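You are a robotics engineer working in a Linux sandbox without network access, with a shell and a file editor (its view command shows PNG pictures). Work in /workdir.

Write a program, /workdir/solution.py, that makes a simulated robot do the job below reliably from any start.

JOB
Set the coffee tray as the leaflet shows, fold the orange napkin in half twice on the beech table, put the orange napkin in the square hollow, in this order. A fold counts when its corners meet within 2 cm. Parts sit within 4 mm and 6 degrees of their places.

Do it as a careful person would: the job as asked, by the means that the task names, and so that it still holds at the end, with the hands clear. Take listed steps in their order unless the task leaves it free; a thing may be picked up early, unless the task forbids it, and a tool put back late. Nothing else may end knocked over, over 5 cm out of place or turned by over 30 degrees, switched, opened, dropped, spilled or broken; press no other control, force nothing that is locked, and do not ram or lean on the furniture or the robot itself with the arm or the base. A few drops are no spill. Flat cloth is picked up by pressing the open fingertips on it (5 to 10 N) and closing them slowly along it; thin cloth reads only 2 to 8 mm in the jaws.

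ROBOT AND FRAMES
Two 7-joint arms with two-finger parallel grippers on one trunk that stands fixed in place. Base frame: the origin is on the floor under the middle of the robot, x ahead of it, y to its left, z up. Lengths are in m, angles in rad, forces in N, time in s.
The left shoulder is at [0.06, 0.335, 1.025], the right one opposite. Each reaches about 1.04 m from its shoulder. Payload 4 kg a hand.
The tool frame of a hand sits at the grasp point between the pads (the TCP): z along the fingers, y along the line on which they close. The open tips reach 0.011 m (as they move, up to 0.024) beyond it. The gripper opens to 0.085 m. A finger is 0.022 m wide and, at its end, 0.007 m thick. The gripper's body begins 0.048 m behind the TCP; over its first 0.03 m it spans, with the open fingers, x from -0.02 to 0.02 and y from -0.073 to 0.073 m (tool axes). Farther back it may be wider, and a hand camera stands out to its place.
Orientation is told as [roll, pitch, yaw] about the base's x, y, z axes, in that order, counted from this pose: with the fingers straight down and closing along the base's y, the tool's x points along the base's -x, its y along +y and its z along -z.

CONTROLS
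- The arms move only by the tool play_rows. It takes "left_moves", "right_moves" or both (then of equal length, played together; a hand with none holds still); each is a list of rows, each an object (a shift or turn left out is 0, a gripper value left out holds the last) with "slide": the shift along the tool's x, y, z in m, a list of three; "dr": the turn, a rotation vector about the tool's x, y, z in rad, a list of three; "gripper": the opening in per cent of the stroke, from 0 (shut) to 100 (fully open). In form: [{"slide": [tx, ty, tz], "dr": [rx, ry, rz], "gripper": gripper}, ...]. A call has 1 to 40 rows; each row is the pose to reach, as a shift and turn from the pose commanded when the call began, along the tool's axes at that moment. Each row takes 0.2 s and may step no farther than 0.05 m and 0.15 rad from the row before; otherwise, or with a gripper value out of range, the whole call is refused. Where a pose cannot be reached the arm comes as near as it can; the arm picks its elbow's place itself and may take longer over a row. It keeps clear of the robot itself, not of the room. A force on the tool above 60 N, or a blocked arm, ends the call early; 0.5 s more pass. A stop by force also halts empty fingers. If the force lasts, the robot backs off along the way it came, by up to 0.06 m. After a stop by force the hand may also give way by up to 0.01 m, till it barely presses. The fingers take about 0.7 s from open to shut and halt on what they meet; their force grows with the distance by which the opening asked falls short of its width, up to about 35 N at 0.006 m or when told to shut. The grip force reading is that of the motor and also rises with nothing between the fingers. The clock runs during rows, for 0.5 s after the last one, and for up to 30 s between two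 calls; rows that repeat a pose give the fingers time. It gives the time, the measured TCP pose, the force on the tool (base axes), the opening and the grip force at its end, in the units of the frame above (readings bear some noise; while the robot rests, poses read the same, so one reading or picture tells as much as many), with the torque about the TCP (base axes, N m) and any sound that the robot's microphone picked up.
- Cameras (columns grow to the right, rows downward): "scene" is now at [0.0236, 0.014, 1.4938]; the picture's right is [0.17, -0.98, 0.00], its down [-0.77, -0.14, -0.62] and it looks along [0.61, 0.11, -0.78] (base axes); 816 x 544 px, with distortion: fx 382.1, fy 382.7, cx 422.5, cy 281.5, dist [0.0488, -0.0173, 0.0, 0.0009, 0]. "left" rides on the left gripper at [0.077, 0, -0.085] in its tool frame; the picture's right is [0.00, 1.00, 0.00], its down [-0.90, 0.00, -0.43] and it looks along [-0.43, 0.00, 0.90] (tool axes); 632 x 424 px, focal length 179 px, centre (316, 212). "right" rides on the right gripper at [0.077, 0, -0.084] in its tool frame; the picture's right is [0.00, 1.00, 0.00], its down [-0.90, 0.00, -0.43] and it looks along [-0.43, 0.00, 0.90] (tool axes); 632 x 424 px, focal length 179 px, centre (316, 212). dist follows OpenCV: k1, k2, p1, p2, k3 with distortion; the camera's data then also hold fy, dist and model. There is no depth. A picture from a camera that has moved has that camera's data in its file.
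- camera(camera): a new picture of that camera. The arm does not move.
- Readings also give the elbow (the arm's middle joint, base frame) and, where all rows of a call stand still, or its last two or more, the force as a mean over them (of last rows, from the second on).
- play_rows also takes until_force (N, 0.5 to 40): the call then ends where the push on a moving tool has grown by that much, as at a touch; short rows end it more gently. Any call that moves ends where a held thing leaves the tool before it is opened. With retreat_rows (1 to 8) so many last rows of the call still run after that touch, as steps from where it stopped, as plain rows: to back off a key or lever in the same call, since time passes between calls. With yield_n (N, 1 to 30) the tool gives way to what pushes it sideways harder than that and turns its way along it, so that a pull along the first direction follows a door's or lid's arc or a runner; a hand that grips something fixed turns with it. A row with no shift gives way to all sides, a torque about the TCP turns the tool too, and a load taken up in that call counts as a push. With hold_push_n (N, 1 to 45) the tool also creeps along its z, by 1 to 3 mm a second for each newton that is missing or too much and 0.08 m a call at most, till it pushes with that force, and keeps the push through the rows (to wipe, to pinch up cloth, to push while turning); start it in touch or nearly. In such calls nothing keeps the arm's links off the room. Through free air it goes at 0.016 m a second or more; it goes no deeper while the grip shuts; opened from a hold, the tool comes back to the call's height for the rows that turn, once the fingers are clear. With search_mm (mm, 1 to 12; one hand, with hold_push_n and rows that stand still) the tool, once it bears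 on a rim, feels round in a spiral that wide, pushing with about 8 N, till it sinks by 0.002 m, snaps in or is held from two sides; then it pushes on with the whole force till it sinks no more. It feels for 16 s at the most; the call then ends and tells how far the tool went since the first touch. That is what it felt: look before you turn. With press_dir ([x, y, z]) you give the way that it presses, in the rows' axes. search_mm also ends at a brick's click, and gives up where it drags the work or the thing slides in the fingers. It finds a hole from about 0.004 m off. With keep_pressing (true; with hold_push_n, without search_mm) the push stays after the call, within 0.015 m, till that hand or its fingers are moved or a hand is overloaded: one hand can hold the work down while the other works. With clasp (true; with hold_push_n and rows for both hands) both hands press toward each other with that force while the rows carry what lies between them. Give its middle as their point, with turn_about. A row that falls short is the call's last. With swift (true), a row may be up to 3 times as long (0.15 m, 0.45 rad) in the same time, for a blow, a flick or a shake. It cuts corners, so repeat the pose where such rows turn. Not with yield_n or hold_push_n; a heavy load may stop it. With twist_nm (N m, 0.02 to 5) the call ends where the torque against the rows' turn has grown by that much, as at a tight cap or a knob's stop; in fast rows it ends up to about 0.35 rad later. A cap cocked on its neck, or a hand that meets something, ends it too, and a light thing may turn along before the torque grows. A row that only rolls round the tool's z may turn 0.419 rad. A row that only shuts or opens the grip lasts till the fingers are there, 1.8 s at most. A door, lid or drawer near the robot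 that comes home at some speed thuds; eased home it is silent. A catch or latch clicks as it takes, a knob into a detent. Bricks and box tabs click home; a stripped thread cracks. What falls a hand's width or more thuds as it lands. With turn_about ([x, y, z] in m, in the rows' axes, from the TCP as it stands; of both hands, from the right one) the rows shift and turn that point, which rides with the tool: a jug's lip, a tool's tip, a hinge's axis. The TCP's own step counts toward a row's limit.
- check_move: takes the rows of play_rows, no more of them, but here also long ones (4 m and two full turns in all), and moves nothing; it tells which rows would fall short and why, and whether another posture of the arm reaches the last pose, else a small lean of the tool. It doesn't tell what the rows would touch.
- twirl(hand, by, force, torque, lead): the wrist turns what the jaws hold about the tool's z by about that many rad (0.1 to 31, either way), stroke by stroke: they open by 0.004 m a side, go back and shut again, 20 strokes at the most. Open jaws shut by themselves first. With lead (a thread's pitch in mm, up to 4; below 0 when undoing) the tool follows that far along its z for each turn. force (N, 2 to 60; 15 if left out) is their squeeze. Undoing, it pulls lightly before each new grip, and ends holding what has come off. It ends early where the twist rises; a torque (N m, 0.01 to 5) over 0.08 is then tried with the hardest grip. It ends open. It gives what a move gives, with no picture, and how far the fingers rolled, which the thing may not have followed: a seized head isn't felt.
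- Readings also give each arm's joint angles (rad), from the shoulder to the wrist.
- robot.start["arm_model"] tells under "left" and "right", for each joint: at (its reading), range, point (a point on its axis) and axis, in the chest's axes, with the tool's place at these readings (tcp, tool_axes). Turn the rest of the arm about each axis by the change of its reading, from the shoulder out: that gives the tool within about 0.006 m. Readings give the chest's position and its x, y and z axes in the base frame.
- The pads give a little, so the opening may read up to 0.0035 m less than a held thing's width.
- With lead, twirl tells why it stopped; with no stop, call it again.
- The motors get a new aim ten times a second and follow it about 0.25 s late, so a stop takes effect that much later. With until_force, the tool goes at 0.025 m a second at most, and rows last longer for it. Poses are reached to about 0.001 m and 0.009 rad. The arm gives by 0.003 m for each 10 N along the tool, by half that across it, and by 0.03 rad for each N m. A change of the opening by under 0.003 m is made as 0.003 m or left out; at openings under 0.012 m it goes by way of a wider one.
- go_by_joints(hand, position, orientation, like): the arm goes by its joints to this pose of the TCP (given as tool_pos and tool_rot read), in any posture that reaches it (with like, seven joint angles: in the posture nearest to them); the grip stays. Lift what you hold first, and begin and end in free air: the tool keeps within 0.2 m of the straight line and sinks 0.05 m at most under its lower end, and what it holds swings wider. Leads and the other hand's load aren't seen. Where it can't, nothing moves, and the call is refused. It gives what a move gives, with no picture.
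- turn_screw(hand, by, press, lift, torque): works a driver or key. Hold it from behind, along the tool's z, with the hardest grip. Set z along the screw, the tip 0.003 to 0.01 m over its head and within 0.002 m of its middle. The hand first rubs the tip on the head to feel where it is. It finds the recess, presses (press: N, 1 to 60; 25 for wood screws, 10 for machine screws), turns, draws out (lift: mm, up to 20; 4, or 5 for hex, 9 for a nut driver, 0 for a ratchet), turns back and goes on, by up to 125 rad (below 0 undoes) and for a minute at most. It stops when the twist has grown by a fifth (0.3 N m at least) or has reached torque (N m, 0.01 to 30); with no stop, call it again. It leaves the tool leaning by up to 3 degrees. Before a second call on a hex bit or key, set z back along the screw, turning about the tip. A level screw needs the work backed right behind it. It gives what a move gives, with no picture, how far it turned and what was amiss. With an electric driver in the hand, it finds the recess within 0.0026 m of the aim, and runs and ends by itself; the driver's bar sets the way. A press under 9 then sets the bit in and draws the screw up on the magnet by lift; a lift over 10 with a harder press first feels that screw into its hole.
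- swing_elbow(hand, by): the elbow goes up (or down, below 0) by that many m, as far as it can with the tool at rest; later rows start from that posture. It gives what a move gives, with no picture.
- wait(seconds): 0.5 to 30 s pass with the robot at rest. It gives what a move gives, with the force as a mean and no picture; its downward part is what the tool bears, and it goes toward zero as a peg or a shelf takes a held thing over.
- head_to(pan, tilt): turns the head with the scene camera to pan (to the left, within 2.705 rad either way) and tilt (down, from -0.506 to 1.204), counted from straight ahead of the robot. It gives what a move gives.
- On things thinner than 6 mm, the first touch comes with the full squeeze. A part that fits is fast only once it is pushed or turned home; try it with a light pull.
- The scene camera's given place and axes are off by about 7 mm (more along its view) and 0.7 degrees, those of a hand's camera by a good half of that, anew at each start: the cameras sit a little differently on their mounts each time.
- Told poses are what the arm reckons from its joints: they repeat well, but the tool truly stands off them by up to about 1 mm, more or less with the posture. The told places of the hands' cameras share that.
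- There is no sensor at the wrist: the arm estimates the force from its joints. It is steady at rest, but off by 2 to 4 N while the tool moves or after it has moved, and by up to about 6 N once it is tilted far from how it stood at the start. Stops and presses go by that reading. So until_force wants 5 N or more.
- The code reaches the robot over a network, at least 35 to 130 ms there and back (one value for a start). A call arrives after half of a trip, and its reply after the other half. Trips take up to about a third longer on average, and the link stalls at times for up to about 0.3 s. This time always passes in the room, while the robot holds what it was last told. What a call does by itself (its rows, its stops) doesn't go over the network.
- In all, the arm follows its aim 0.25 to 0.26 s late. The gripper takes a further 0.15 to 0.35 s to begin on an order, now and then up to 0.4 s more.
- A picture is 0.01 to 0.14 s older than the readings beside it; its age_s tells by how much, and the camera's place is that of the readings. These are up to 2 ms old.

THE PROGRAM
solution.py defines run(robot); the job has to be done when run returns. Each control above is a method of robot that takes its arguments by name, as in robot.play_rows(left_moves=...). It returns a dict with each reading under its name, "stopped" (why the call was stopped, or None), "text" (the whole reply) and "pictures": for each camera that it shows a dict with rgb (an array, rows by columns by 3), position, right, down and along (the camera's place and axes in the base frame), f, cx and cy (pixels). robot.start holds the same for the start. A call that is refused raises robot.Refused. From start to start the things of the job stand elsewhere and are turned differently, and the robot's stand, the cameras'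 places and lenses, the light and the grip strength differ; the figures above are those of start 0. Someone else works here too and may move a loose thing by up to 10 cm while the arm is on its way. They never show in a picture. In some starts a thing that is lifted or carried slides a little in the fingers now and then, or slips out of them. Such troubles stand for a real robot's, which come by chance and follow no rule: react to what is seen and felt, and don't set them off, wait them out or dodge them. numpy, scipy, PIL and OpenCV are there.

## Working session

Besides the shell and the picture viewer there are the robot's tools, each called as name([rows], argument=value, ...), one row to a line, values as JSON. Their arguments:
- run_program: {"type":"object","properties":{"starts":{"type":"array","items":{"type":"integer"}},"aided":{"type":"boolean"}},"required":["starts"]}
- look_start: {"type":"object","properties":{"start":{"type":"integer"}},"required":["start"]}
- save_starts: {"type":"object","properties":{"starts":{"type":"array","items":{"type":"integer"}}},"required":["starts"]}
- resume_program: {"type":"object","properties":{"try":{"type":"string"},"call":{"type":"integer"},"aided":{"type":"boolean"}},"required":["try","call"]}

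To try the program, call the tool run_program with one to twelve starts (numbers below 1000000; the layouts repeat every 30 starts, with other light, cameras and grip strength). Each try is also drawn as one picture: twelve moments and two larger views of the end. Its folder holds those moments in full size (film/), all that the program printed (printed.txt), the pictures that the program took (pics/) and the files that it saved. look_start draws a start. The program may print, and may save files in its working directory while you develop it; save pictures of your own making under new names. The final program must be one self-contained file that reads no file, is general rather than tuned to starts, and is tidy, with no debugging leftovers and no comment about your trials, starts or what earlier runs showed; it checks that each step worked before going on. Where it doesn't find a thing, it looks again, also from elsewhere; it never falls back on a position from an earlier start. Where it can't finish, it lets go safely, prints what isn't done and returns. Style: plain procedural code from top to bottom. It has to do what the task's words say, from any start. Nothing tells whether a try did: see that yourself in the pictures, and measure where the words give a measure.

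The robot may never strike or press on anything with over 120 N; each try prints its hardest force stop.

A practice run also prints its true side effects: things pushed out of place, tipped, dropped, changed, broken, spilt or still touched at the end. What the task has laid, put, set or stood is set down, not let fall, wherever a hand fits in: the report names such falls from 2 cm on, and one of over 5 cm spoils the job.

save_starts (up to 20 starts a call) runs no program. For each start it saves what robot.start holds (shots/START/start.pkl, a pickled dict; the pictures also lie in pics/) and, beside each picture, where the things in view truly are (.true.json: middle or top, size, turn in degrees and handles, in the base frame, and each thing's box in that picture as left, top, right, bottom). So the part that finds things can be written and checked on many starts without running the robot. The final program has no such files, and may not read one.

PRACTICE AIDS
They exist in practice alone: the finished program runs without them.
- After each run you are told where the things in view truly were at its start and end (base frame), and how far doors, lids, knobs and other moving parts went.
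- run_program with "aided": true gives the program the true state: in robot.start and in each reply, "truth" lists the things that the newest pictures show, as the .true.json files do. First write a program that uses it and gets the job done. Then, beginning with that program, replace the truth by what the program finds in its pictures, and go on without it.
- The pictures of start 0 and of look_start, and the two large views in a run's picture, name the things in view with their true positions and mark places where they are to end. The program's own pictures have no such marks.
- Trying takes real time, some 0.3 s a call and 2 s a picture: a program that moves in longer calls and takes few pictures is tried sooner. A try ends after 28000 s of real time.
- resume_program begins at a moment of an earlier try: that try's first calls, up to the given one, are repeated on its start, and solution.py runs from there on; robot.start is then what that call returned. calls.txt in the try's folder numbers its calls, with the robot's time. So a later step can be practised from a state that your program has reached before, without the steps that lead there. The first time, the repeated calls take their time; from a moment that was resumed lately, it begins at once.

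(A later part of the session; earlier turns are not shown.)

```bash
cd /workdir && ls -la . src tmp runs && cat mk.sh && cat src/a_core.py
```

```text
.:
total 88
drwxr-xr-x  8 agent agent  4096 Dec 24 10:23 .
drwxr-xr-x 22 root  root   4096 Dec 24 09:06 ..
-rwxr-xr-x  1 agent agent   327 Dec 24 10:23 mk.sh
drwxr-xr-x  2 agent agent  4096 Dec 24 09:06 pics
drwxr-xr-x 23 agent agent  4096 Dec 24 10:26 runs
drwxr-xr-x 32 agent agent  4096 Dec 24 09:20 shots
-rw-r--r--  1 agent agent 50390 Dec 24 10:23 solution.py
drwxr-xr-x  2 agent agent  4096 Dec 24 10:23 src
drwxr-xr-x  3 agent agent  4096 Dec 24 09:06 start0
drwxr-xr-x  2 agent agent  4096 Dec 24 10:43 tmp

runs:
total 92
drwxr-xr-x 23 agent agent 4096 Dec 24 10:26 .
drwxr-xr-x  8 agent agent 4096 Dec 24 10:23 ..
drwxr-xr-x  4 agent agent 4096 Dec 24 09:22 003_start0
drwxr-xr-x  4 agent agent 4096 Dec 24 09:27 004_start0
drwxr-xr-x  4 agent agent 4096 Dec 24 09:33 005_start0
drwxr-xr-x  4 agent agent 4096 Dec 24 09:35 005_start1
drwxr-xr-x  4 agent agent 4096 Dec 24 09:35 005_start2
drwxr-xr-x  4 agent agent 4096 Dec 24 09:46 006_start0
drwxr-xr-x  4 agent agent 4096 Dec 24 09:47 006_start1
drwxr-xr-x  4 agent agent 4096 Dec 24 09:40 006_start2
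drwxr-xr-x  4 agent agent 4096 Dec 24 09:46 006_start4
drwxr-xr-x  4 agent agent 4096 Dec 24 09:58 007_start4
drwxr-xr-x  4 agent agent 4096 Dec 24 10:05 008_start4
drwxr-xr-x  4 agent agent 4096 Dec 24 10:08 009_start0
drwxr-xr-x  4 agent agent 4096 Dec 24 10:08 009_start13
drwxr-xr-x  4 agent agent 4096 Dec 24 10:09 009_start17
drwxr-xr-x  4 agent agent 4096 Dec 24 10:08 009_start26
drwxr-xr-x  4 agent agent 4096 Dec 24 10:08 009_start3
drwxr-xr-x  4 agent agent 4096 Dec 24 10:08 009_start9
drwxr-xr-x  4 agent agent 4096 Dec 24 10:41 010_start0
drwxr-xr-x  4 agent agent 4096 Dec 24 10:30 010_start13
drwxr-xr-x  4 agent agent 4096 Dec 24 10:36 010_start26
drwxr-xr-x  4 agent agent 4096 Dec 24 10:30 010_start3

src:
total 100
drwxr-xr-x 2 agent agent  4096 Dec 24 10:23 .
drwxr-xr-x 8 agent agent  4096 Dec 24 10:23 ..
-rw-r--r-- 1 agent agent 17052 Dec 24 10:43 a_core.py
-rw-r--r-- 1 agent agent 13906 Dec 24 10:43 b_things.py
-rw-r--r-- 1 agent agent 14885 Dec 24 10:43 c_parts.py
-rw-r--r-- 1 agent agent   278 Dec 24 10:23 w_run.py
-rw-r--r-- 1 agent agent   814 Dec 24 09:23 x1.py
-rw-r--r-- 1 agent agent  1397 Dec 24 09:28 x2.py
-rw-r--r-- 1 agent agent  2402 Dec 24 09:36 x3.py
-rw-r--r-- 1 agent agent  2116 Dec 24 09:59 x4.py
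-rw-r--r-- 1 agent agent  2003 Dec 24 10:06 x5.py
-rw-r--r-- 1 agent agent  6451 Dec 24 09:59 x_lib.py
-rw-r--r-- 1 agent agent  4687 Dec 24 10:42 z_dev.py

tmp:
total 209256
drwxr-xr-x 2 agent agent      4096 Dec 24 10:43 .
drwxr-xr-x 8 agent agent      4096 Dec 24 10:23 ..
-rw-r--r-- 1 agent agent    808289 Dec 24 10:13 a.jpg
-rw-r--r-- 1 agent agent   2243032 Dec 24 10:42 a.png
-rw-r--r-- 1 agent agent    316972 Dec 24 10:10 b.jpg
-rw-r--r-- 1 agent agent    137626 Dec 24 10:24 b.png
-rw-r--r-- 1 agent agent    271723 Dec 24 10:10 c.jpg
-rw-r--r-- 1 agent agent 103683860 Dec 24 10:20 cal.pkl
-rw-r--r-- 1 agent agent      2282 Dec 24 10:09 cal.py
-rw-r--r-- 1 agent agent      1542 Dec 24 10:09 cal2.py
-rw-r--r-- 1 agent agent  18015339 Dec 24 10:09 cal_0.pkl
-rw-r--r-- 1 agent agent  18016310 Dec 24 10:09 cal_13.pkl
-rw-r--r-- 1 agent agent  18014212 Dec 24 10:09 cal_17.pkl
-rw-r--r-- 1 agent agent  18014994 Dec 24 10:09 cal_26.pkl
-rw-r--r-- 1 agent agent  13974220 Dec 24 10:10 cal_3.pkl
-rw-r--r-- 1 agent agent  18014719 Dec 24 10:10 cal_9.pkl
-rw-r--r-- 1 agent agent      1276 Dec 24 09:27 col.py
-rw-r--r-- 1 agent agent      2995 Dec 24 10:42 dev.py
-rw-r--r-- 1 agent agent       685 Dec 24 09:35 mm.py
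-rw-r--r-- 1 agent agent       516 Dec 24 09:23 mont.py
-rw-r--r-- 1 agent agent       567 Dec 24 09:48 mz.py
-rw-r--r-- 1 agent agent      5317 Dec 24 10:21 o.txt
-rw-r--r-- 1 agent agent      1774 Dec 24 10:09 prof.py
-rw-r--r-- 1 agent agent       435 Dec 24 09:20 sheet.py
-rw-r--r-- 1 agent agent    769642 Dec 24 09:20 sheet0.jpg
-rw-r--r-- 1 agent agent    780723 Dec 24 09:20 sheet1.jpg
-rw-r--r-- 1 agent agent    797990 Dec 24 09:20 sheet2.jpg
-rw-r--r-- 1 agent agent    285660 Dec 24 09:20 sheet3.jpg
-rw-r--r-- 1 agent agent       911 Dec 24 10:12 t1.py
-rw-r--r-- 1 agent agent      1817 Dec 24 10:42 t10.py
-rw-r--r-- 1 agent agent       782 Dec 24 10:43 t11.py
-rw-r--r-- 1 agent agent      1144 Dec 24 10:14 t2.py
-rw-r--r-- 1 agent agent       578 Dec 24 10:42 t3.py
-rw-r--r-- 1 agent agent      2568 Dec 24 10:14 t4.py
-rw-r--r-- 1 agent agent       399 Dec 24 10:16 t5.py
-rw-r--r-- 1 agent agent      2527 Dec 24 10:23 t6.py
-rw-r--r-- 1 agent agent      1656 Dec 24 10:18 t7.py
-rw-r--r-- 1 agent agent       550 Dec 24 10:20 t8.py
-rw-r--r-- 1 agent agent       721 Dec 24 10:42 t9.py
#!/bin/bash
# mk.sh [extra files]: practice build;  mk.sh final: the plain program
cd /workdir
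if [ "$1" = final ]; then cat src/[a-w]_*.py | grep -v 'world\["score"\]' > solution.py; else cat src/[a-w]_*.py "$@" src/z_dev.py > solution.py; fi
python3 -c "import ast;ast.parse(open('solution.py').read())" && wc -l solution.py
"""Set the coffee tray, fold the napkin in half twice and put it in the square hollow.

Once the table is found, all places are given in its frame: x runs from its front
edge to the back, y to the left and z up from its top.
"""
import itertools

import cv2
import numpy as np
from scipy.ndimage import map_coordinates, maximum_filter
from scipy.optimize import least_squares
from scipy.spatial.transform import Rotation

HANDS = ("left", "right")
OTHER = {"left": "right", "right": "left"}
SIDE = {"left": 1.0, "right": -1.0}
UP = np.array([0.0, 0.0, 1.0])
STROKE = 0.085
WRIST_TO_TCP = 0.3095
WRIST_REACH = 0.72
CAMERA_IN_TOOL = np.array([0.077, 0.0, -0.085])

# What is known in this run: the robot, its last readings, the frame, the cameras' mounts, the things.
world = {}


# ---------------------------------------------------------------- geometry

def unit(vector):
    return vector / np.maximum(np.linalg.norm(vector, axis=-1, keepdims=True), 1e-9)


def turn(vector):
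    return Rotation.from_rotvec(vector).as_matrix()


def wrap(angle):
    return (angle + np.pi) % (2 * np.pi) - np.pi


def direction(angle):
    return np.array([np.cos(angle), np.sin(angle), 0.0])


def at_height(point, z):
    return np.array([point[0], point[1], z])


def grid(*ranges):
    return np.stack(np.meshgrid(*ranges, indexing="ij"), -1)


def tool_axes(heading, tilt, lean=None):
    """Tool axes with the camera toward heading and the fingers tilted toward lean (or heading)."""
    lean = heading if lean is None else lean
    return turn(tilt * direction(lean - np.pi / 2)) @ turn(heading * UP) @ np.diag([1.0, -1.0, -1.0])


def tip_length(opening):
    """How far the fingertips reach beyond the TCP; they swing forward as they close."""
    return 0.0243 - 0.057 + np.sqrt(0.057 ** 2 - (opening / 2 - 0.006) ** 2)


def gripper_boxes(opening):
    """The gripper as boxes (low corner, high corner) in the tool frame."""
    half, tip = opening / 2, tip_length(opening)
    boxes = [((-0.011, half, tip - 0.009), (0.011, half + 0.0075, tip)),
             ((-0.011, half, tip - 0.038), (0.011, half + 0.012, tip - 0.009)),
             ((-0.016, half, tip - 0.055), (0.016, half + 0.031, tip - 0.038))]
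    for a, b in ((0.0, 0.33), (0.33, 0.67), (0.67, 1.0)):
        inner = min(half + (0.008 - half) * t for t in (a, b))
        outer = max(half + 0.033 + (0.036 - half) * t for t in (a, b))
        boxes.append(((-0.02, inner, tip - 0.055 - 0.04 * b), (0.02, outer, tip - 0.055 - 0.04 * a)))
    boxes += [((low[0], -high[1], low[2]), (high[0], -low[1], high[2])) for low, high in boxes]
    boxes += [((-0.015, -0.025, -0.095), (0.015, 0.025, -0.046)),
              ((-0.02, -0.07, -0.098), (0.02, 0.07, -0.07)),
              ((-0.04, -0.04, -0.26), (0.04, 0.04, -0.093)),
              ((-0.057, -0.019, -0.12), (-0.03, 0.019, -0.077)),
              ((0.06, -0.018, -0.12), (0.101, 0.018, -0.079)),
              ((0.03, -0.048, -0.165), (0.085, 0.048, -0.133))]
    return np.array(boxes)


# ---------------------------------------------------------------- moving

def to_frame(point):
    return world["axes"].T @ (np.asarray(point, float) - world["origin"])


def shoulder(hand):
    return to_frame([0.06, 0.335 * SIDE[hand], 1.025])


def bearing(hand, point):
    offset = point - shoulder(hand)
    return np.arctan2(offset[1], offset[0])


def pose(hand):
    now = world["now"]
    axes = Rotation.from_euler("xyz", now[hand + "_tool_rot"]).as_matrix() @ np.diag([-1.0, 1.0, -1.0])
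    return to_frame(now[hand + "_tool_pos"]), world["axes"].T @ axes


def width(hand):
    return world["now"][hand + "_width"]


def reaches(hand, position, axes):
    return 0.28 < np.linalg.norm(position - WRIST_TO_TCP * axes[:, 2] - shoulder(hand)) < WRIST_REACH


def winding(hand):
    """About how far the wrist has turned the camera to the left from the far side of the hand."""
    return -SIDE[hand] * world["now"][hand + "_joint angles"][6]


def pose_numbers(hand, position, axes, wound=0.0):
    """A pose as position, lean and spin; the spin is counted the way that the wrist can turn."""
    side = np.cross(-UP, axes[:, 2])
    lean = unit(side) * np.arctan2(np.linalg.norm(side), -axes[2, 2])
    level = turn(-lean) @ axes[:, 0]
    middle = bearing(hand, position) + wound
    return np.r_[position, lean, middle + wrap(np.arctan2(level[1], level[0]) - middle)]


def play(rows, **options):
    moves = {hand + "_moves": rows[hand] for hand in rows}
    world["now"] = world["robot"].play_rows(**moves, **options)
    return world["now"]["stopped"]


def move(paths, speed=0.22, opening=None, **options):
    """Lead hands together through their lists of (position, axes). Tells why it stopped, if it did."""
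    poses = {hand: [pose(hand)] for hand in paths}
    last = {hand: pose_numbers(hand, *pose(hand), winding(hand)) for hand in paths}
    for goals in zip(*paths.values()):
        ends = {hand: pose_numbers(hand, *goal) for hand, goal in zip(paths, goals)}
        legs = [ends[hand] - last[hand] for hand in paths]
        count = max(max(np.linalg.norm(leg[:3]) / (0.2 * speed), (np.linalg.norm(leg[3:6]) + abs(leg[6])) / 0.14)
                    for leg in legs)
        for hand in paths:
            poses[hand] += [(step[:3], turn(step[3:6]) @ tool_axes(step[6], 0.0))
                            for step in np.linspace(last[hand], ends[hand], int(count) + 2)[1:]]
        last = ends
    jaws = {} if opening is None else {"gripper": min(100.0, 100 * opening / STROKE)}
    for first in range(0, len(poses[hand]) - 1, 40):
        rows = {}
        for hand in paths:
            start, frame = poses[hand][first]
            rows[hand] = [{"slide": (frame.T @ (p - start)).tolist(),
                           "dr": Rotation.from_matrix(frame.T @ axes).as_rotvec().tolist(), **jaws}
                          for p, axes in poses[hand][first + 1:first + 41]]
        if play(rows, **options):
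            break
    return world["now"]["stopped"]


def shift(hands, offset, **options):
    return move({hand: [(pose(hand)[0] + offset, pose(hand)[1])] for hand in hands}, **options)


def grip(hands, openings, **options):
    rows = [{"gripper": float(np.clip(100 * opening / STROKE, 0, 100))} for opening in openings]
    return play({hand: rows for hand in hands}, **options)


def view_pose(hand, target, distance, heading=None, tilt=0.1):
    """A pose in reach from which the hand's camera sees the target clear of the fingers."""
    lean = bearing(hand, target)
    for tilt in np.arange(tilt, 1.3, 0.05):
        axes = tool_axes(lean if heading is None else heading, tilt, lean)
        position = target - axes @ (CAMERA_IN_TOOL + distance * np.array([-0.15, 0.0, 0.99]))
        if reaches(hand, position, axes):
            break
    return position, axes


# ---------------------------------------------------------------- pictures

def make_view(camera, picture):
    """A picture with its camera's data as told, in the present frame."""
    u, _, vt = np.linalg.svd(np.column_stack([picture[key] for key in ("right", "down", "along")]))
    view = {"camera": camera, "rgb": picture["rgb"],
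            "position": to_frame(picture["position"]), "axes": world["axes"].T @ u @ vt,
            "focal": np.array([picture["f"], picture.get("fy", picture["f"])]),
            "centre": np.array([picture["cx"], picture["cy"]]) - 0.5, "dist": picture.get("dist")}
    if camera in HANDS:
        view["tool"], view["opening"] = pose(camera), width(camera)
    return view


def remounted(view, mount):
    return {**view, "position": view["position"] + view["axes"] @ mount[:3], "axes": view["axes"] @ turn(mount[3:])}


def project(view, points):
    local = (points - view["position"]) @ view["axes"]
    flat = local[..., :2] / np.maximum(local[..., 2:], 0.004)
    if view["dist"] is not None:
        k1, k2, p1, p2, k3 = view["dist"]
        x, y = flat[..., 0], flat[..., 1]
        r2 = np.minimum(x * x + y * y, 2.5)
        radial = 1 + r2 * (k1 + r2 * (k2 + r2 * k3))
        flat = np.stack([x * radial + 2 * p1 * x * y + p2 * (r2 + 2 * x * x),
                         y * radial + 2 * p2 * x * y + p1 * (r2 + 2 * y * y)], -1)
    return flat * view["focal"] + view["centre"]


def sample(image, pixels):
    """Values of an image at (column, row) places; zero outside it."""
    if image.ndim == 3:
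        return np.stack([sample(image[..., i], pixels) for i in range(image.shape[2])], -1)
    return map_coordinates(image, [pixels[..., 1], pixels[..., 0]], np.float32, order=1)


def prepared(view):
    """Add the tints, the colour gradients and the mask of what the hand itself doesn't hide."""
    free = np.ones(view["rgb"].shape[:2], np.uint8)
    if "tool" in view:
        position, axes = view["tool"]
        for box in gripper_boxes(view["opening"])[:-4]:
            pixels = project(view, position + grid(*box.T).reshape(-1, 3) @ axes.T)
            cv2.fillConvexPoly(free, cv2.convexHull(pixels.round().astype(np.int32)), 0)
    smooth = cv2.GaussianBlur(view["rgb"].astype(np.float32), (0, 0), 0.8).transpose(2, 0, 1)
    red, green, blue = np.log(smooth + 8)
    tint = np.dstack([red - green, green - blue, np.maximum(np.maximum(red, green), blue)])
    red, green, blue = smooth
    colour = np.dstack([(red + green + blue) / 3, 2 * (red - green), 1.5 * (green - blue)])
    level = cv2.GaussianBlur(colour[..., 0], (0, 0), 8)[..., None] + 40
    dx, dy = (cv2.Sobel(colour, -1, *order, scale=0.125) / level for order in ((1, 0), (0, 1)))
    return {**view, "tint": tint, "dx": dx, "dy": dy, "free": cv2.erode(free, np.ones((3, 3), np.uint8))}


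def snapshot(camera):
    world["now"] = world["robot"].wait(seconds=0.5)
    return make_view(camera, world["robot"].camera(camera=camera)["pictures"][camera])


def look(camera):
    return prepared(remounted(snapshot(camera), world["mount"][camera]))


def image_normals(view, points, tangents):
    pixels = project(view, points)
    along = unit(project(view, points + 0.0005 * tangents) - pixels)
    return pixels, along[..., ::-1] * [1, -1]


def edge_strength(view, pixels, normals):
    """How much more the colour changes across than along the outline at these places."""
    dx, dy = sample(view["dx"], pixels), sample(view["dy"], pixels)
    across = np.linalg.norm(dx * normals[..., :1] + dy * normals[..., 1:], axis=-1)
    along = np.linalg.norm(dy * normals[..., :1] - dx * normals[..., 1:], axis=-1)
    return np.maximum(across - 1.5 * along, 0) * (sample(view["free"], pixels) > 0.99)


def outline_score(view, points, tangents):
    """From 0 to 1: how well outlines (the last axis but one runs along each) lie on edges."""
    pixels, normals = image_normals(view, points, tangents)
    strength = edge_strength(view, pixels, normals)
    seen = np.maximum(sample(view["free"], pixels).sum(-1), 0.4 * points.shape[-2])
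    return (strength / (strength + 0.03)).sum(-1) / seen


def nearest_edges(view, points, tangents, span):
    """For each outline point: the nearby edge's pixel, its normal, and whether there is one."""
    pixels, normals = image_normals(view, points, tangents)
    steps = np.arange(-span, span + 0.1, 0.25)
    strength = edge_strength(view, pixels[:, None] + steps[:, None] * normals[:, None], normals[:, None])
    strength = cv2.GaussianBlur(strength, (7, 1), 1.5, borderType=cv2.BORDER_REPLICATE)
    peaks = strength * (strength >= maximum_filter(strength, (1, 3)))
    peaks[:, [0, -1]] = 0
    best = (peaks / (peaks + 0.05) * np.exp(-0.5 * (steps / span) ** 2)).argmax(1)
    return pixels + steps[best, None] * normals, normals, peaks[np.arange(len(best)), best] > 0.012


def fit_outline(views, outline, place, freedom, spans=(3, 2, 1.5)):
    """Settle a body's outline on the edges of the views.

    outline(eye) gives points and tangents in the body's frame, place is (position, axes), and each
    row of freedom is a way (shift, turn) in which it may move, as large as is to be expected.
    Returns the place and the share of the visible outline that lies on edges.
    """
    def moved(amounts):
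        step = amounts @ freedom
        return place[0] + step[:3], turn(step[3:]) @ place[1]

    def misses(amounts):
        position, axes = moved(amounts)
        gaps = [((project(view, position + points @ axes.T) - edges) * normals).sum(1)
                for view, points, edges, normals in matches]
        return np.concatenate(gaps + [0.5 * amounts])

    amounts = np.zeros(len(freedom))
    for span in spans:
        position, axes = moved(amounts)
        matches, seen = [], 0
        for view in views:
            points, tangents = outline(axes.T @ (view["position"] - position))
            edges, normals, found = nearest_edges(view, position + points @ axes.T, tangents @ axes.T, span)
            matches.append((view, points[found], edges[found], normals[found]))
            seen += max(sample(view["free"], project(view, position + points @ axes.T)).sum(), 0.3 * len(points))
        amounts = least_squares(misses, amounts, loss="cauchy", f_scale=span / 3).x
    return moved(amounts), (np.abs(misses(amounts)[:-len(amounts)]) < 1.0).sum() / seen


# ---------------------------------------------------------------- the hand cameras' mounts

def matched_rays(views):
    """Features seen in two of the views: the views' numbers and both rays in camera axes."""
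    sift = cv2.SIFT_create(2500, contrastThreshold=0.015, enable_precise_upscale=True)
    features = []
    for view in views:
        keys, marks = sift.detectAndCompute(cv2.cvtColor(view["rgb"], cv2.COLOR_RGB2GRAY), prepared(view)["free"])
        flat = (np.array([key.pt for key in keys]) - view["centre"]) / view["focal"]
        features.append((np.c_[flat, np.ones(len(flat))], np.sqrt(marks / marks.sum(1, keepdims=True))))
    pairs = []
    for i, j in itertools.combinations(range(len(views)), 2):
        for best, second in cv2.BFMatcher().knnMatch(features[i][1], features[j][1], k=2):
            if best.distance < 0.8 * second.distance:
                pairs.append((i, j, features[i][0][best.queryIdx], features[j][0][best.trainIdx]))
    return [np.array(column) for column in zip(*pairs)]


def pad_edges(view):
    """The two edges of each open pad that stand out against the room, with the way off the pad."""
    position, axes = view["tool"]
    tip, edges = tip_length(view["opening"]), []
    for y in np.array([-1, 1]) * (view["opening"] / 2 + 0.0003):
        edges += [((x, y, tip), (1, 0, 0), (0, 0, 1)) for x in np.linspace(-0.008, 0.009, 14)]
        edges += [((-0.011, y, tip - z), (0, 0, 1), (-1, 0, 0)) for z in np.linspace(0.004, 0.032, 14)]
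    points, tangents, outward = np.array(edges, float).transpose(1, 0, 2) @ axes.T
    return position + points, tangents, outward


def find_mount(views):
    """How a camera truly sits on its hand, from features of the room and from its own fingers."""
    first, second, rays_a, rays_b = matched_rays(views)
    places, frames = (np.array([view[key] for view in views]) for key in ("position", "axes"))
    blend = {**views[-1], "rgb": np.mean([view["rgb"] for view in views], 0)}
    points, tangents, outward = pad_edges(blend)

    def ray_gaps(mount):
        axes, eyes = frames @ turn(mount[3:]), places + frames @ mount[:3]
        a, b = np.einsum("nij,nj->ni", axes[first], rays_a), np.einsum("nij,nj->ni", axes[second], rays_b)
        plane_a, plane_b = np.cross(eyes[second] - eyes[first], a), np.cross(eyes[second] - eyes[first], b)
        slopes = np.c_[np.einsum("nji,nj->ni", axes[second], plane_a)[:, :2],
                       np.einsum("nji,nj->ni", axes[first], plane_b)[:, :2]]
        return blend["focal"][0] * (plane_a * b).sum(1) / np.maximum(np.linalg.norm(slopes, axis=1), 1e-9)

    def all_gaps(mount):
        pads = ((project(remounted(blend, mount), points) - edges) * normals).sum(1)[found]
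        return np.r_[ray_gaps(mount)[good], np.tile(pads, 4)]

    mount = np.zeros(6)
    for limit in (10, 3):
        good = np.abs(ray_gaps(mount)) < limit
        mount = least_squares(lambda m: np.r_[ray_gaps(m)[good], m / 0.01], mount,
                              loss="cauchy", f_scale=limit / 3, x_scale=0.01).x
    near, far = np.arange(-0.003, 0.0031, 0.0005), np.arange(-0.012, 0.0121, 0.0005)
    offsets = grid(near, near, far).reshape(-1, 1, 3) @ blend["tool"][1].T
    grey, view = np.log(blend["rgb"].mean(2) + 20), remounted(blend, mount)
    outside, inside = (sample(grey, project(view, points + offsets + step * outward)) for step in (0.0015, -0.0015))
    mount[:3] -= blend["axes"].T @ offsets[np.minimum(outside - inside, 0.6).sum(1).argmax(), 0]
    blend = {**prepared(blend), "free": np.ones(grey.shape)}
    for limit in (3, 1.5):
        good = np.abs(ray_gaps(mount)) < limit
        edges, normals, found = nearest_edges(remounted(blend, mount), points, tangents, limit)
        mount = least_squares(all_gaps, mount, loss="cauchy", f_scale=limit / 3, x_scale=0.01).x
    return mount, good.sum() > 80 and found.mean() > 0.7
```

```bash
cd /workdir && cat src/b_things.py
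```

```text
# ---------------------------------------------------------------- the things

TABLE_HEIGHT = 0.74
TABLE_SIZE = np.array([0.79, 1.19])
BLUE_TRAY_SIZE = np.array([0.25, 0.26])
TRAY_SIZE = np.array([0.3, 0.204])
TRAY_TOP = 0.016
HOLLOW_FLOOR = 0.008
SQUARE_MIDDLE = np.array([-0.048, 0.0, HOLLOW_FLOOR])
SQUARE_SIZE = np.array([0.188, 0.188])
# x, y and radius of the round hollows, in the coffee tray's frame.
HOLLOWS = {"holder": (0.0984, 0.066, 0.019), "tumbler": (0.0984, 0.004, 0.023), "dish": (0.0984, -0.0625, 0.027)}

# Ranges of log red/green, log green/blue and log brightness, counted from the table's own tint.
TINTS = {"holder": ((0.35, 0.0, -1.5), (1.9, 0.75, 0.1)), "cup": ((-0.28, -0.4, -2.0), (-0.06, -0.1, 0.5)),
         "dome": ((0.14, -0.02, -0.55), (0.75, 0.45, 0.35)), "tumbler": ((-2.0, -0.5, -1.6), (-0.5, 0.3, 0.1)),
         "dish": ((0.14, 0.6, -1.3), (0.85, 1.9, -0.05)), "sweet": ((-0.06, -0.52, -0.4), (0.22, -0.22, 0.5)),
         "lid": ((-0.1, 0.33, -0.5), (0.24, 1.1, 0.4)), "blue tray": ((-0.65, -0.75, -1.6), (-0.24, -0.35, -0.1)),
         "tray": ((0.0, -0.25, -2.2), (0.35, 0.15, -0.35)), "napkin": ((0.22, 0.05, -0.6), (1.2, 0.8, 0.4)),
         "table": ((-0.1, -0.13, -0.6), (0.15, 0.25, 0.5))}

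# The parts in the leaflet's order. Each is round: its section is given as (radius, height) in mm.
SECTIONS = {
    "holder": [(0, 0), (17, 0), (17, 9), (23.5, 10), (26.7, 19), (28.5, 38), (25.5, 38), (24, 14), (0, 14)],
    "cup": [(0, 0), (20.5, 0), (22.5, 3), (23.5, 42), (20.3, 42), (19.3, 3), (0, 3)],
    "dome": [(0, 0), (18, 0), (18, 6), (24.8, 6), (23.5, 9.5), (20, 14.5), (14, 20), (5, 24), (3.5, 26), (6, 28.5),
             (7, 32), (6.5, 35.5), (3.5, 38), (0, 39)],
    "tumbler": [(0, 0), (21.3, 0), (25, 75), (22.5, 75), (19.5, 10.5), (0, 10.5)],
    "dish": [(0, 0), (25, 0), (25, 9), (27.5, 12), (29.4, 34), (26, 34), (21, 9), (0, 9)],
    "sweet": [(0, 0), (19, 0), (19.2, 14.5), (17.5, 16), (0, 16)],
    "lid": [(0, 0), (24, 0), (24, 6), (29.3, 7), (29, 8.5), (18, 11.5), (4, 14), (4, 22), (8, 24), (8, 30), (5, 32),
            (0, 32)]}
SECTIONS = {name: np.array(section) / 1000 for name, section in SECTIONS.items()}
LEVEL = np.eye(3)
SLIDE = np.eye(6)[:2] * 0.01
SLIDE_AND_SPIN = np.eye(6)[[0, 1, 5]] * [[0.01], [0.01], [0.05]]
ANY_WAY = np.eye(6)[:5] * [[0.01], [0.01], [0.01], [0.1], [0.1]]


def ring(count):
    return np.array([direction(angle) for angle in np.arange(count) * 2 * np.pi / count])


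def rectangle(size, step=0.006):
    """Points round a rectangle about the origin, with their tangents."""
    corners = np.array([[1, 1, 0], [-1, 1, 0], [-1, -1, 0], [1, -1, 0]]) * at_height(size, 0) / 2
    sides = [np.linspace(a, b, int(np.linalg.norm(b - a) / step) + 1)[1:-1]
             for a, b in zip(corners, np.roll(corners, -1, 0))]
    return np.vstack(sides), np.vstack([unit(np.gradient(side, axis=0)) for side in sides])


def placed(place, points):
    return place[0] + points @ place[1].T


def outside_by(place, size, points, middle=np.zeros(3)):
    """How far points lie outside a rectangle; below zero within it."""
    return (np.abs((points - placed(place, middle)) @ place[1])[..., :2] - size / 2).max(-1)


def tinted(view, name, points):
    """At each point: whether the view shows the thing's tint there, and whether it shows the point at all."""
    low, high = np.array(TINTS[name]) + world["table tint"][view["camera"]]
    pixels = project(view, points)
    seen = sample(view["free"], pixels)
    return seen * sample(cv2.inRange(view["tint"], low, high), pixels) / 255, seen


def tint_map(views, name, points):
    """The share of the views that show the thing's tint at each point; steep views count most."""
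    hits, total = 0.0, 1e-3
    for view in views:
        weight = unit(view["position"] - points)[..., 2] ** 4
        hit, seen = tinted(view, name, points)
        hits, total = hits + weight * hit, total + weight * seen
    return hits / total


def best_rectangle(evidence, points, size, angles, allowed=True):
    """The place of the rectangle that has most evidence inside and least around it, and its score."""
    step = points[1, 0, 0] - points[0, 0, 0]
    span = np.arange(-(half := int(np.linalg.norm(size) / 2 / step) + 6), half + 1) * step
    best = (-np.inf, None)
    for angle in angles:
        gap = outside_by((np.zeros(3), turn(angle * UP)), size, grid(span, span, [0.0])[:, :, 0]) / step
        inner, outer = (gap < 0) * (1 + 4.0 * (gap > -6)), 1.0 * ((gap > 0) & (gap < 6))
        scores = cv2.filter2D(evidence.astype(np.float32), -1, inner / inner.sum() - outer / outer.sum(),
                              borderType=cv2.BORDER_CONSTANT) * allowed
        if scores.max() > best[0]:
            best = scores.max(), (at_height(points.reshape(-1, 3)[scores.argmax()], 0), turn(angle * UP))
    return best[::-1]


def table_grid(step, z):
    return grid(np.arange(-0.04, 0.5, step), np.arange(-0.62, 0.62, step), [z])[:, :, 0]


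def set_frame(table, views=()):
    """Move the frame to the middle of the table's front edge, and the views with it."""
    middle, axes = table
    origin = middle - axes[:, 0] * TABLE_SIZE[0] / 2
    world["origin"], world["axes"] = world["origin"] + world["axes"] @ origin, world["axes"] @ axes
    for view in views:
        view["position"], view["axes"] = (view["position"] - origin) @ axes, axes.T @ view["axes"]


def find_table(view):
    """Look for the table from the head; it is brighter and yellower than the room."""
    points = grid(np.arange(-0.6, 1.7, 0.01), np.arange(-1.7, 1.7, 0.01), [0.0])[:, :, 0]
    tint = sample(view["tint"] - np.percentile(view["tint"], 25, (0, 1)), project(view, points))
    beech = np.clip(tint[..., 1] / 0.15 - 0.4, 0, 1) * np.clip(tint[..., 2] / 0.2, 0, 1)
    facing = np.arctan2(view["axes"][1, 2], view["axes"][0, 2])
    table, score = best_rectangle(beech, points, TABLE_SIZE, facing + np.radians(np.arange(-45, 46)))
    world["score"] = score
    if score > 0.2:
        set_frame(table)
    return score > 0.2


def settle_table(views):
    points = grid(np.arange(-0.1, 0.5, 0.004), np.arange(-0.7, 0.7, 0.004), [0.0])[:, :, 0]
    near = np.linalg.norm(points - [TABLE_SIZE[0] / 2, 0, 0], axis=-1) < 0.1
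    angles = np.radians(np.arange(-5, 5.1, 0.5))
    set_frame(best_rectangle(tint_map(views, "table", points), points, TABLE_SIZE, angles, near)[0], views)


def table_tint(views):
    tints = []
    for view in views:
        points = table_grid(0.01, 0.0)[6:, 4:-4].reshape(-1, 3)
        pixels = project(view, points[np.argsort(np.linalg.norm(points - view["position"], axis=1))[:2500]])
        tint = sample(view["tint"], pixels[sample(view["free"], pixels) > 0.99])
        if len(tint):
            tints.append(np.median(tint[tint[:, 2] > np.percentile(tint[:, 2], 90) - 0.3], 0))
    return np.median(tints, 0)


def tray_outline(eye):
    points, tangents = rectangle(TRAY_SIZE)
    facing = (np.cross(tangents, UP) * (eye - points)).sum(1) > 0
    square = rectangle(SQUARE_SIZE)
    pieces = [(points + TRAY_TOP * UP * ~facing[:, None], tangents),
              (square[0] + at_height(SQUARE_MIDDLE, TRAY_TOP), square[1])]
    pieces += [([x, y, TRAY_TOP] + radius * ring(48), np.cross(UP, ring(48)))
               for name, (x, y, radius) in HOLLOWS.items() if name not in world["set"]]
    return [np.vstack(column) for column in zip(*pieces)]


def clearest(views, point):
    """The view that sees what is around a point most steeply, and least hidden by the hand."""
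    around = point + 0.02 * UP + 0.03 * ring(12)
    return max(views, key=lambda view: unit(view["position"] - point)[2]
               * sample(view["free"], project(view, around)).mean())


def best_shift(view, outline, place, reach, step):
    """The place, shifted along the table, at which the outline lies best on edges, and its score."""
    span = np.arange(-reach, reach + step / 2, step)
    shifts = grid(span, span, [0.0]).reshape(-1, 3)
    points, tangents = outline((view["position"] - place[0]) @ place[1])
    scores = outline_score(view, placed(place, points) + shifts[:, None], tangents @ place[1].T)
    return (place[0] + shifts[scores.argmax()], place[1]), scores.max()


def find_tray(views, name):
    """Look for the coffee tray or the blue tray all over the table."""
    size = TRAY_SIZE if name == "tray" else BLUE_TRAY_SIZE
    points = table_grid(0.003, 0.012)
    place, score = best_rectangle(tint_map(views, name, points), points, size, np.radians(np.arange(-44, 45, 2)))
    if name == "tray" and score > 0.4:
        view = clearest(views, place[0])
        place = max((best_shift(view, tray_outline, (place[0], turn(angle * UP) @ place[1]), 0.016, 0.002)
                     for angle in np.arange(-0.06, 0.061, 0.015)), key=lambda found: found[1])[0]
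        place, score = fit_outline([view], tray_outline, place, SLIDE_AND_SPIN)
    if score > 0.4:
        world[name] = place
    return score > 0.4


def find_heap(views):
    """Note the room that the crumpled napkin takes."""
    points = table_grid(0.006, 0.02)
    mask = cv2.morphologyEx((tint_map(views, "napkin", points) > 0.4).astype(np.uint8), cv2.MORPH_OPEN, np.ones((3, 3)))
    count, labels, stats, _ = cv2.connectedComponentsWithStats(cv2.dilate(mask, np.ones((5, 5))))
    if count > 1:
        world["heap"] = points[labels == 1 + stats[1:, cv2.CC_STAT_AREA].argmax()] + 0.04 * UP


def ground_height(points):
    """The height of what a part would stand on at these points."""
    return np.select([outside_by(world["tray"], SQUARE_SIZE, points, SQUARE_MIDDLE) < 0,
                      outside_by(world["tray"], TRAY_SIZE, points) < 0,
                      outside_by(world["blue tray"], BLUE_TRAY_SIZE, points) < 0], [HOLLOW_FLOOR, TRAY_TOP, 0.004])


def part_outline(name, eye, above=-1.0):
    """The rims and the sides of a part that show from the eye, as points and tangents."""
    section = SECTIONS[name]
    steps = unit(np.diff(section, axis=0))
    normals = steps[:, ::-1] * [1, -1]
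    away, toward, spokes = np.hypot(*eye[:2]), np.arctan2(eye[1], eye[0]), ring(48)
    offsets = normals[:, 1] * eye[2] - (normals * section[:-1]).sum(1)
    facing = normals[:, :1] * (spokes @ eye) + offsets[:, None] > 0
    points, tangents = [], []
    for i in range(1, len(steps)):
        shown = (facing[i - 1] != facing[i]) & (steps[i] @ normals[i - 1] < 0)
        shown |= facing[i - 1] & facing[i] & (steps[i] @ steps[i - 1] < 0.3)
        shown &= np.arange(48) % int(0.02 / section[i, 0] + 0.8) == 0
        points.append(section[i, 0] * spokes[shown] + section[i, 1] * UP)
        tangents.append(np.cross(UP, spokes[shown]))
        if abs(offsets[i]) < abs(normals[i, 0]) * away:
            count = int(np.linalg.norm(section[i + 1] - section[i]) / 0.005) + 1
            line = np.linspace(section[i], section[i + 1], 2 * count + 1)[1::2]
            for sign in (-1, 1):
                plane = np.array([direction(toward + sign * np.arccos(-offsets[i] / normals[i, 0] / away)), UP])
                points.append(line @ plane)
                tangents.append(np.tile(steps[i] @ plane, (count, 1)))
    points, tangents = np.vstack(points), np.vstack(tangents)
    solid = cv2.fillPoly(np.zeros((400, 200), np.uint8), [np.round(section * 5000).astype(np.int32)], 1)
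    rays = points[:, None] + np.arange(0.002, 0.07, 0.001)[:, None] * unit(eye - points)[:, None]
    cut = 5000 * np.stack([np.linalg.norm(rays[..., :2], axis=-1), rays[..., 2]], -1)
    shown = (sample(cv2.erode(solid, np.ones((3, 3), np.uint8)), cut).max(1) < 0.99) & (points[:, 2] > above)
    return points[shown], tangents[shown]


def part_middle(name):
    """The middle of a part's bulk, in its own frame."""
    section = SECTIONS[name]
    return section[section[:, 0] > 0.01, 1].max() / 2 * UP


def blob_score(views, name, middles):
    """How much more of the part's tint the views show at these places than around them."""
    radius = SECTIONS[name][:, 0].max()
    inner = np.vstack([0.3 * ring(5), 0.65 * ring(10)]) * radius
    outer = 1.25 * np.hypot(radius, part_middle(name)[2]) * ring(12)
    sums = np.zeros((2, 2, len(middles)))
    for view in views:
        sight = unit(middles - view["position"])
        across = unit(np.cross(sight, [1.0, 0.0, 0.0]))
        discs = np.stack([across, np.cross(sight, across), sight], 1)
        sums += [np.mean(tinted(view, name, middles[:, None] + pattern @ discs), -1) for pattern in (inner, outer)]
    return sums[0, 0] / np.maximum(sums[0, 1], 0.6) - sums[1, 0] / np.maximum(sums[1, 1], 0.1)


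def settle_part(view, name, place, reach=0.008, hidden=-1.0):
    """The place near this one where the part's outline fits best, and how sure that is."""
    def outline(eye):
        return part_outline(name, eye, hidden)

    place, share = fit_outline([view], outline, best_shift(view, outline, place, reach, 0.001)[0], SLIDE, (2, 1.5))
    return place, share * min(1.0, 2.5 * blob_score([view], name, placed(place, part_middle(name))[None])[0])


def find_part(views, name):
    """Look for a part where it was last seen, then all over the table."""
    found = [settle_part(clearest(views, world[name][0]), name, world[name])] if name in world else []
    if not found or found[0][1] < 0.6:
        feet = table_grid(0.006, 0.0).reshape(-1, 3)
        feet[:, 2] = ground_height(feet)
        blobs = blob_score(views, name, feet + part_middle(name))
        for _ in range(5):
            foot = feet[blobs.argmax()]
            found.append(settle_part(clearest(views, foot), name, (foot, LEVEL)))
            blobs[np.linalg.norm(feet - foot, axis=1) < 0.015] = -1
    place, score = max(found, key=lambda candidate: candidate[1])
    world["score"] = score, max([s for p, s in found if np.linalg.norm(p[0] - place[0]) > 0.025] + [0])
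    if score > 0.45:
        world[name] = place
    return score > 0.45
```

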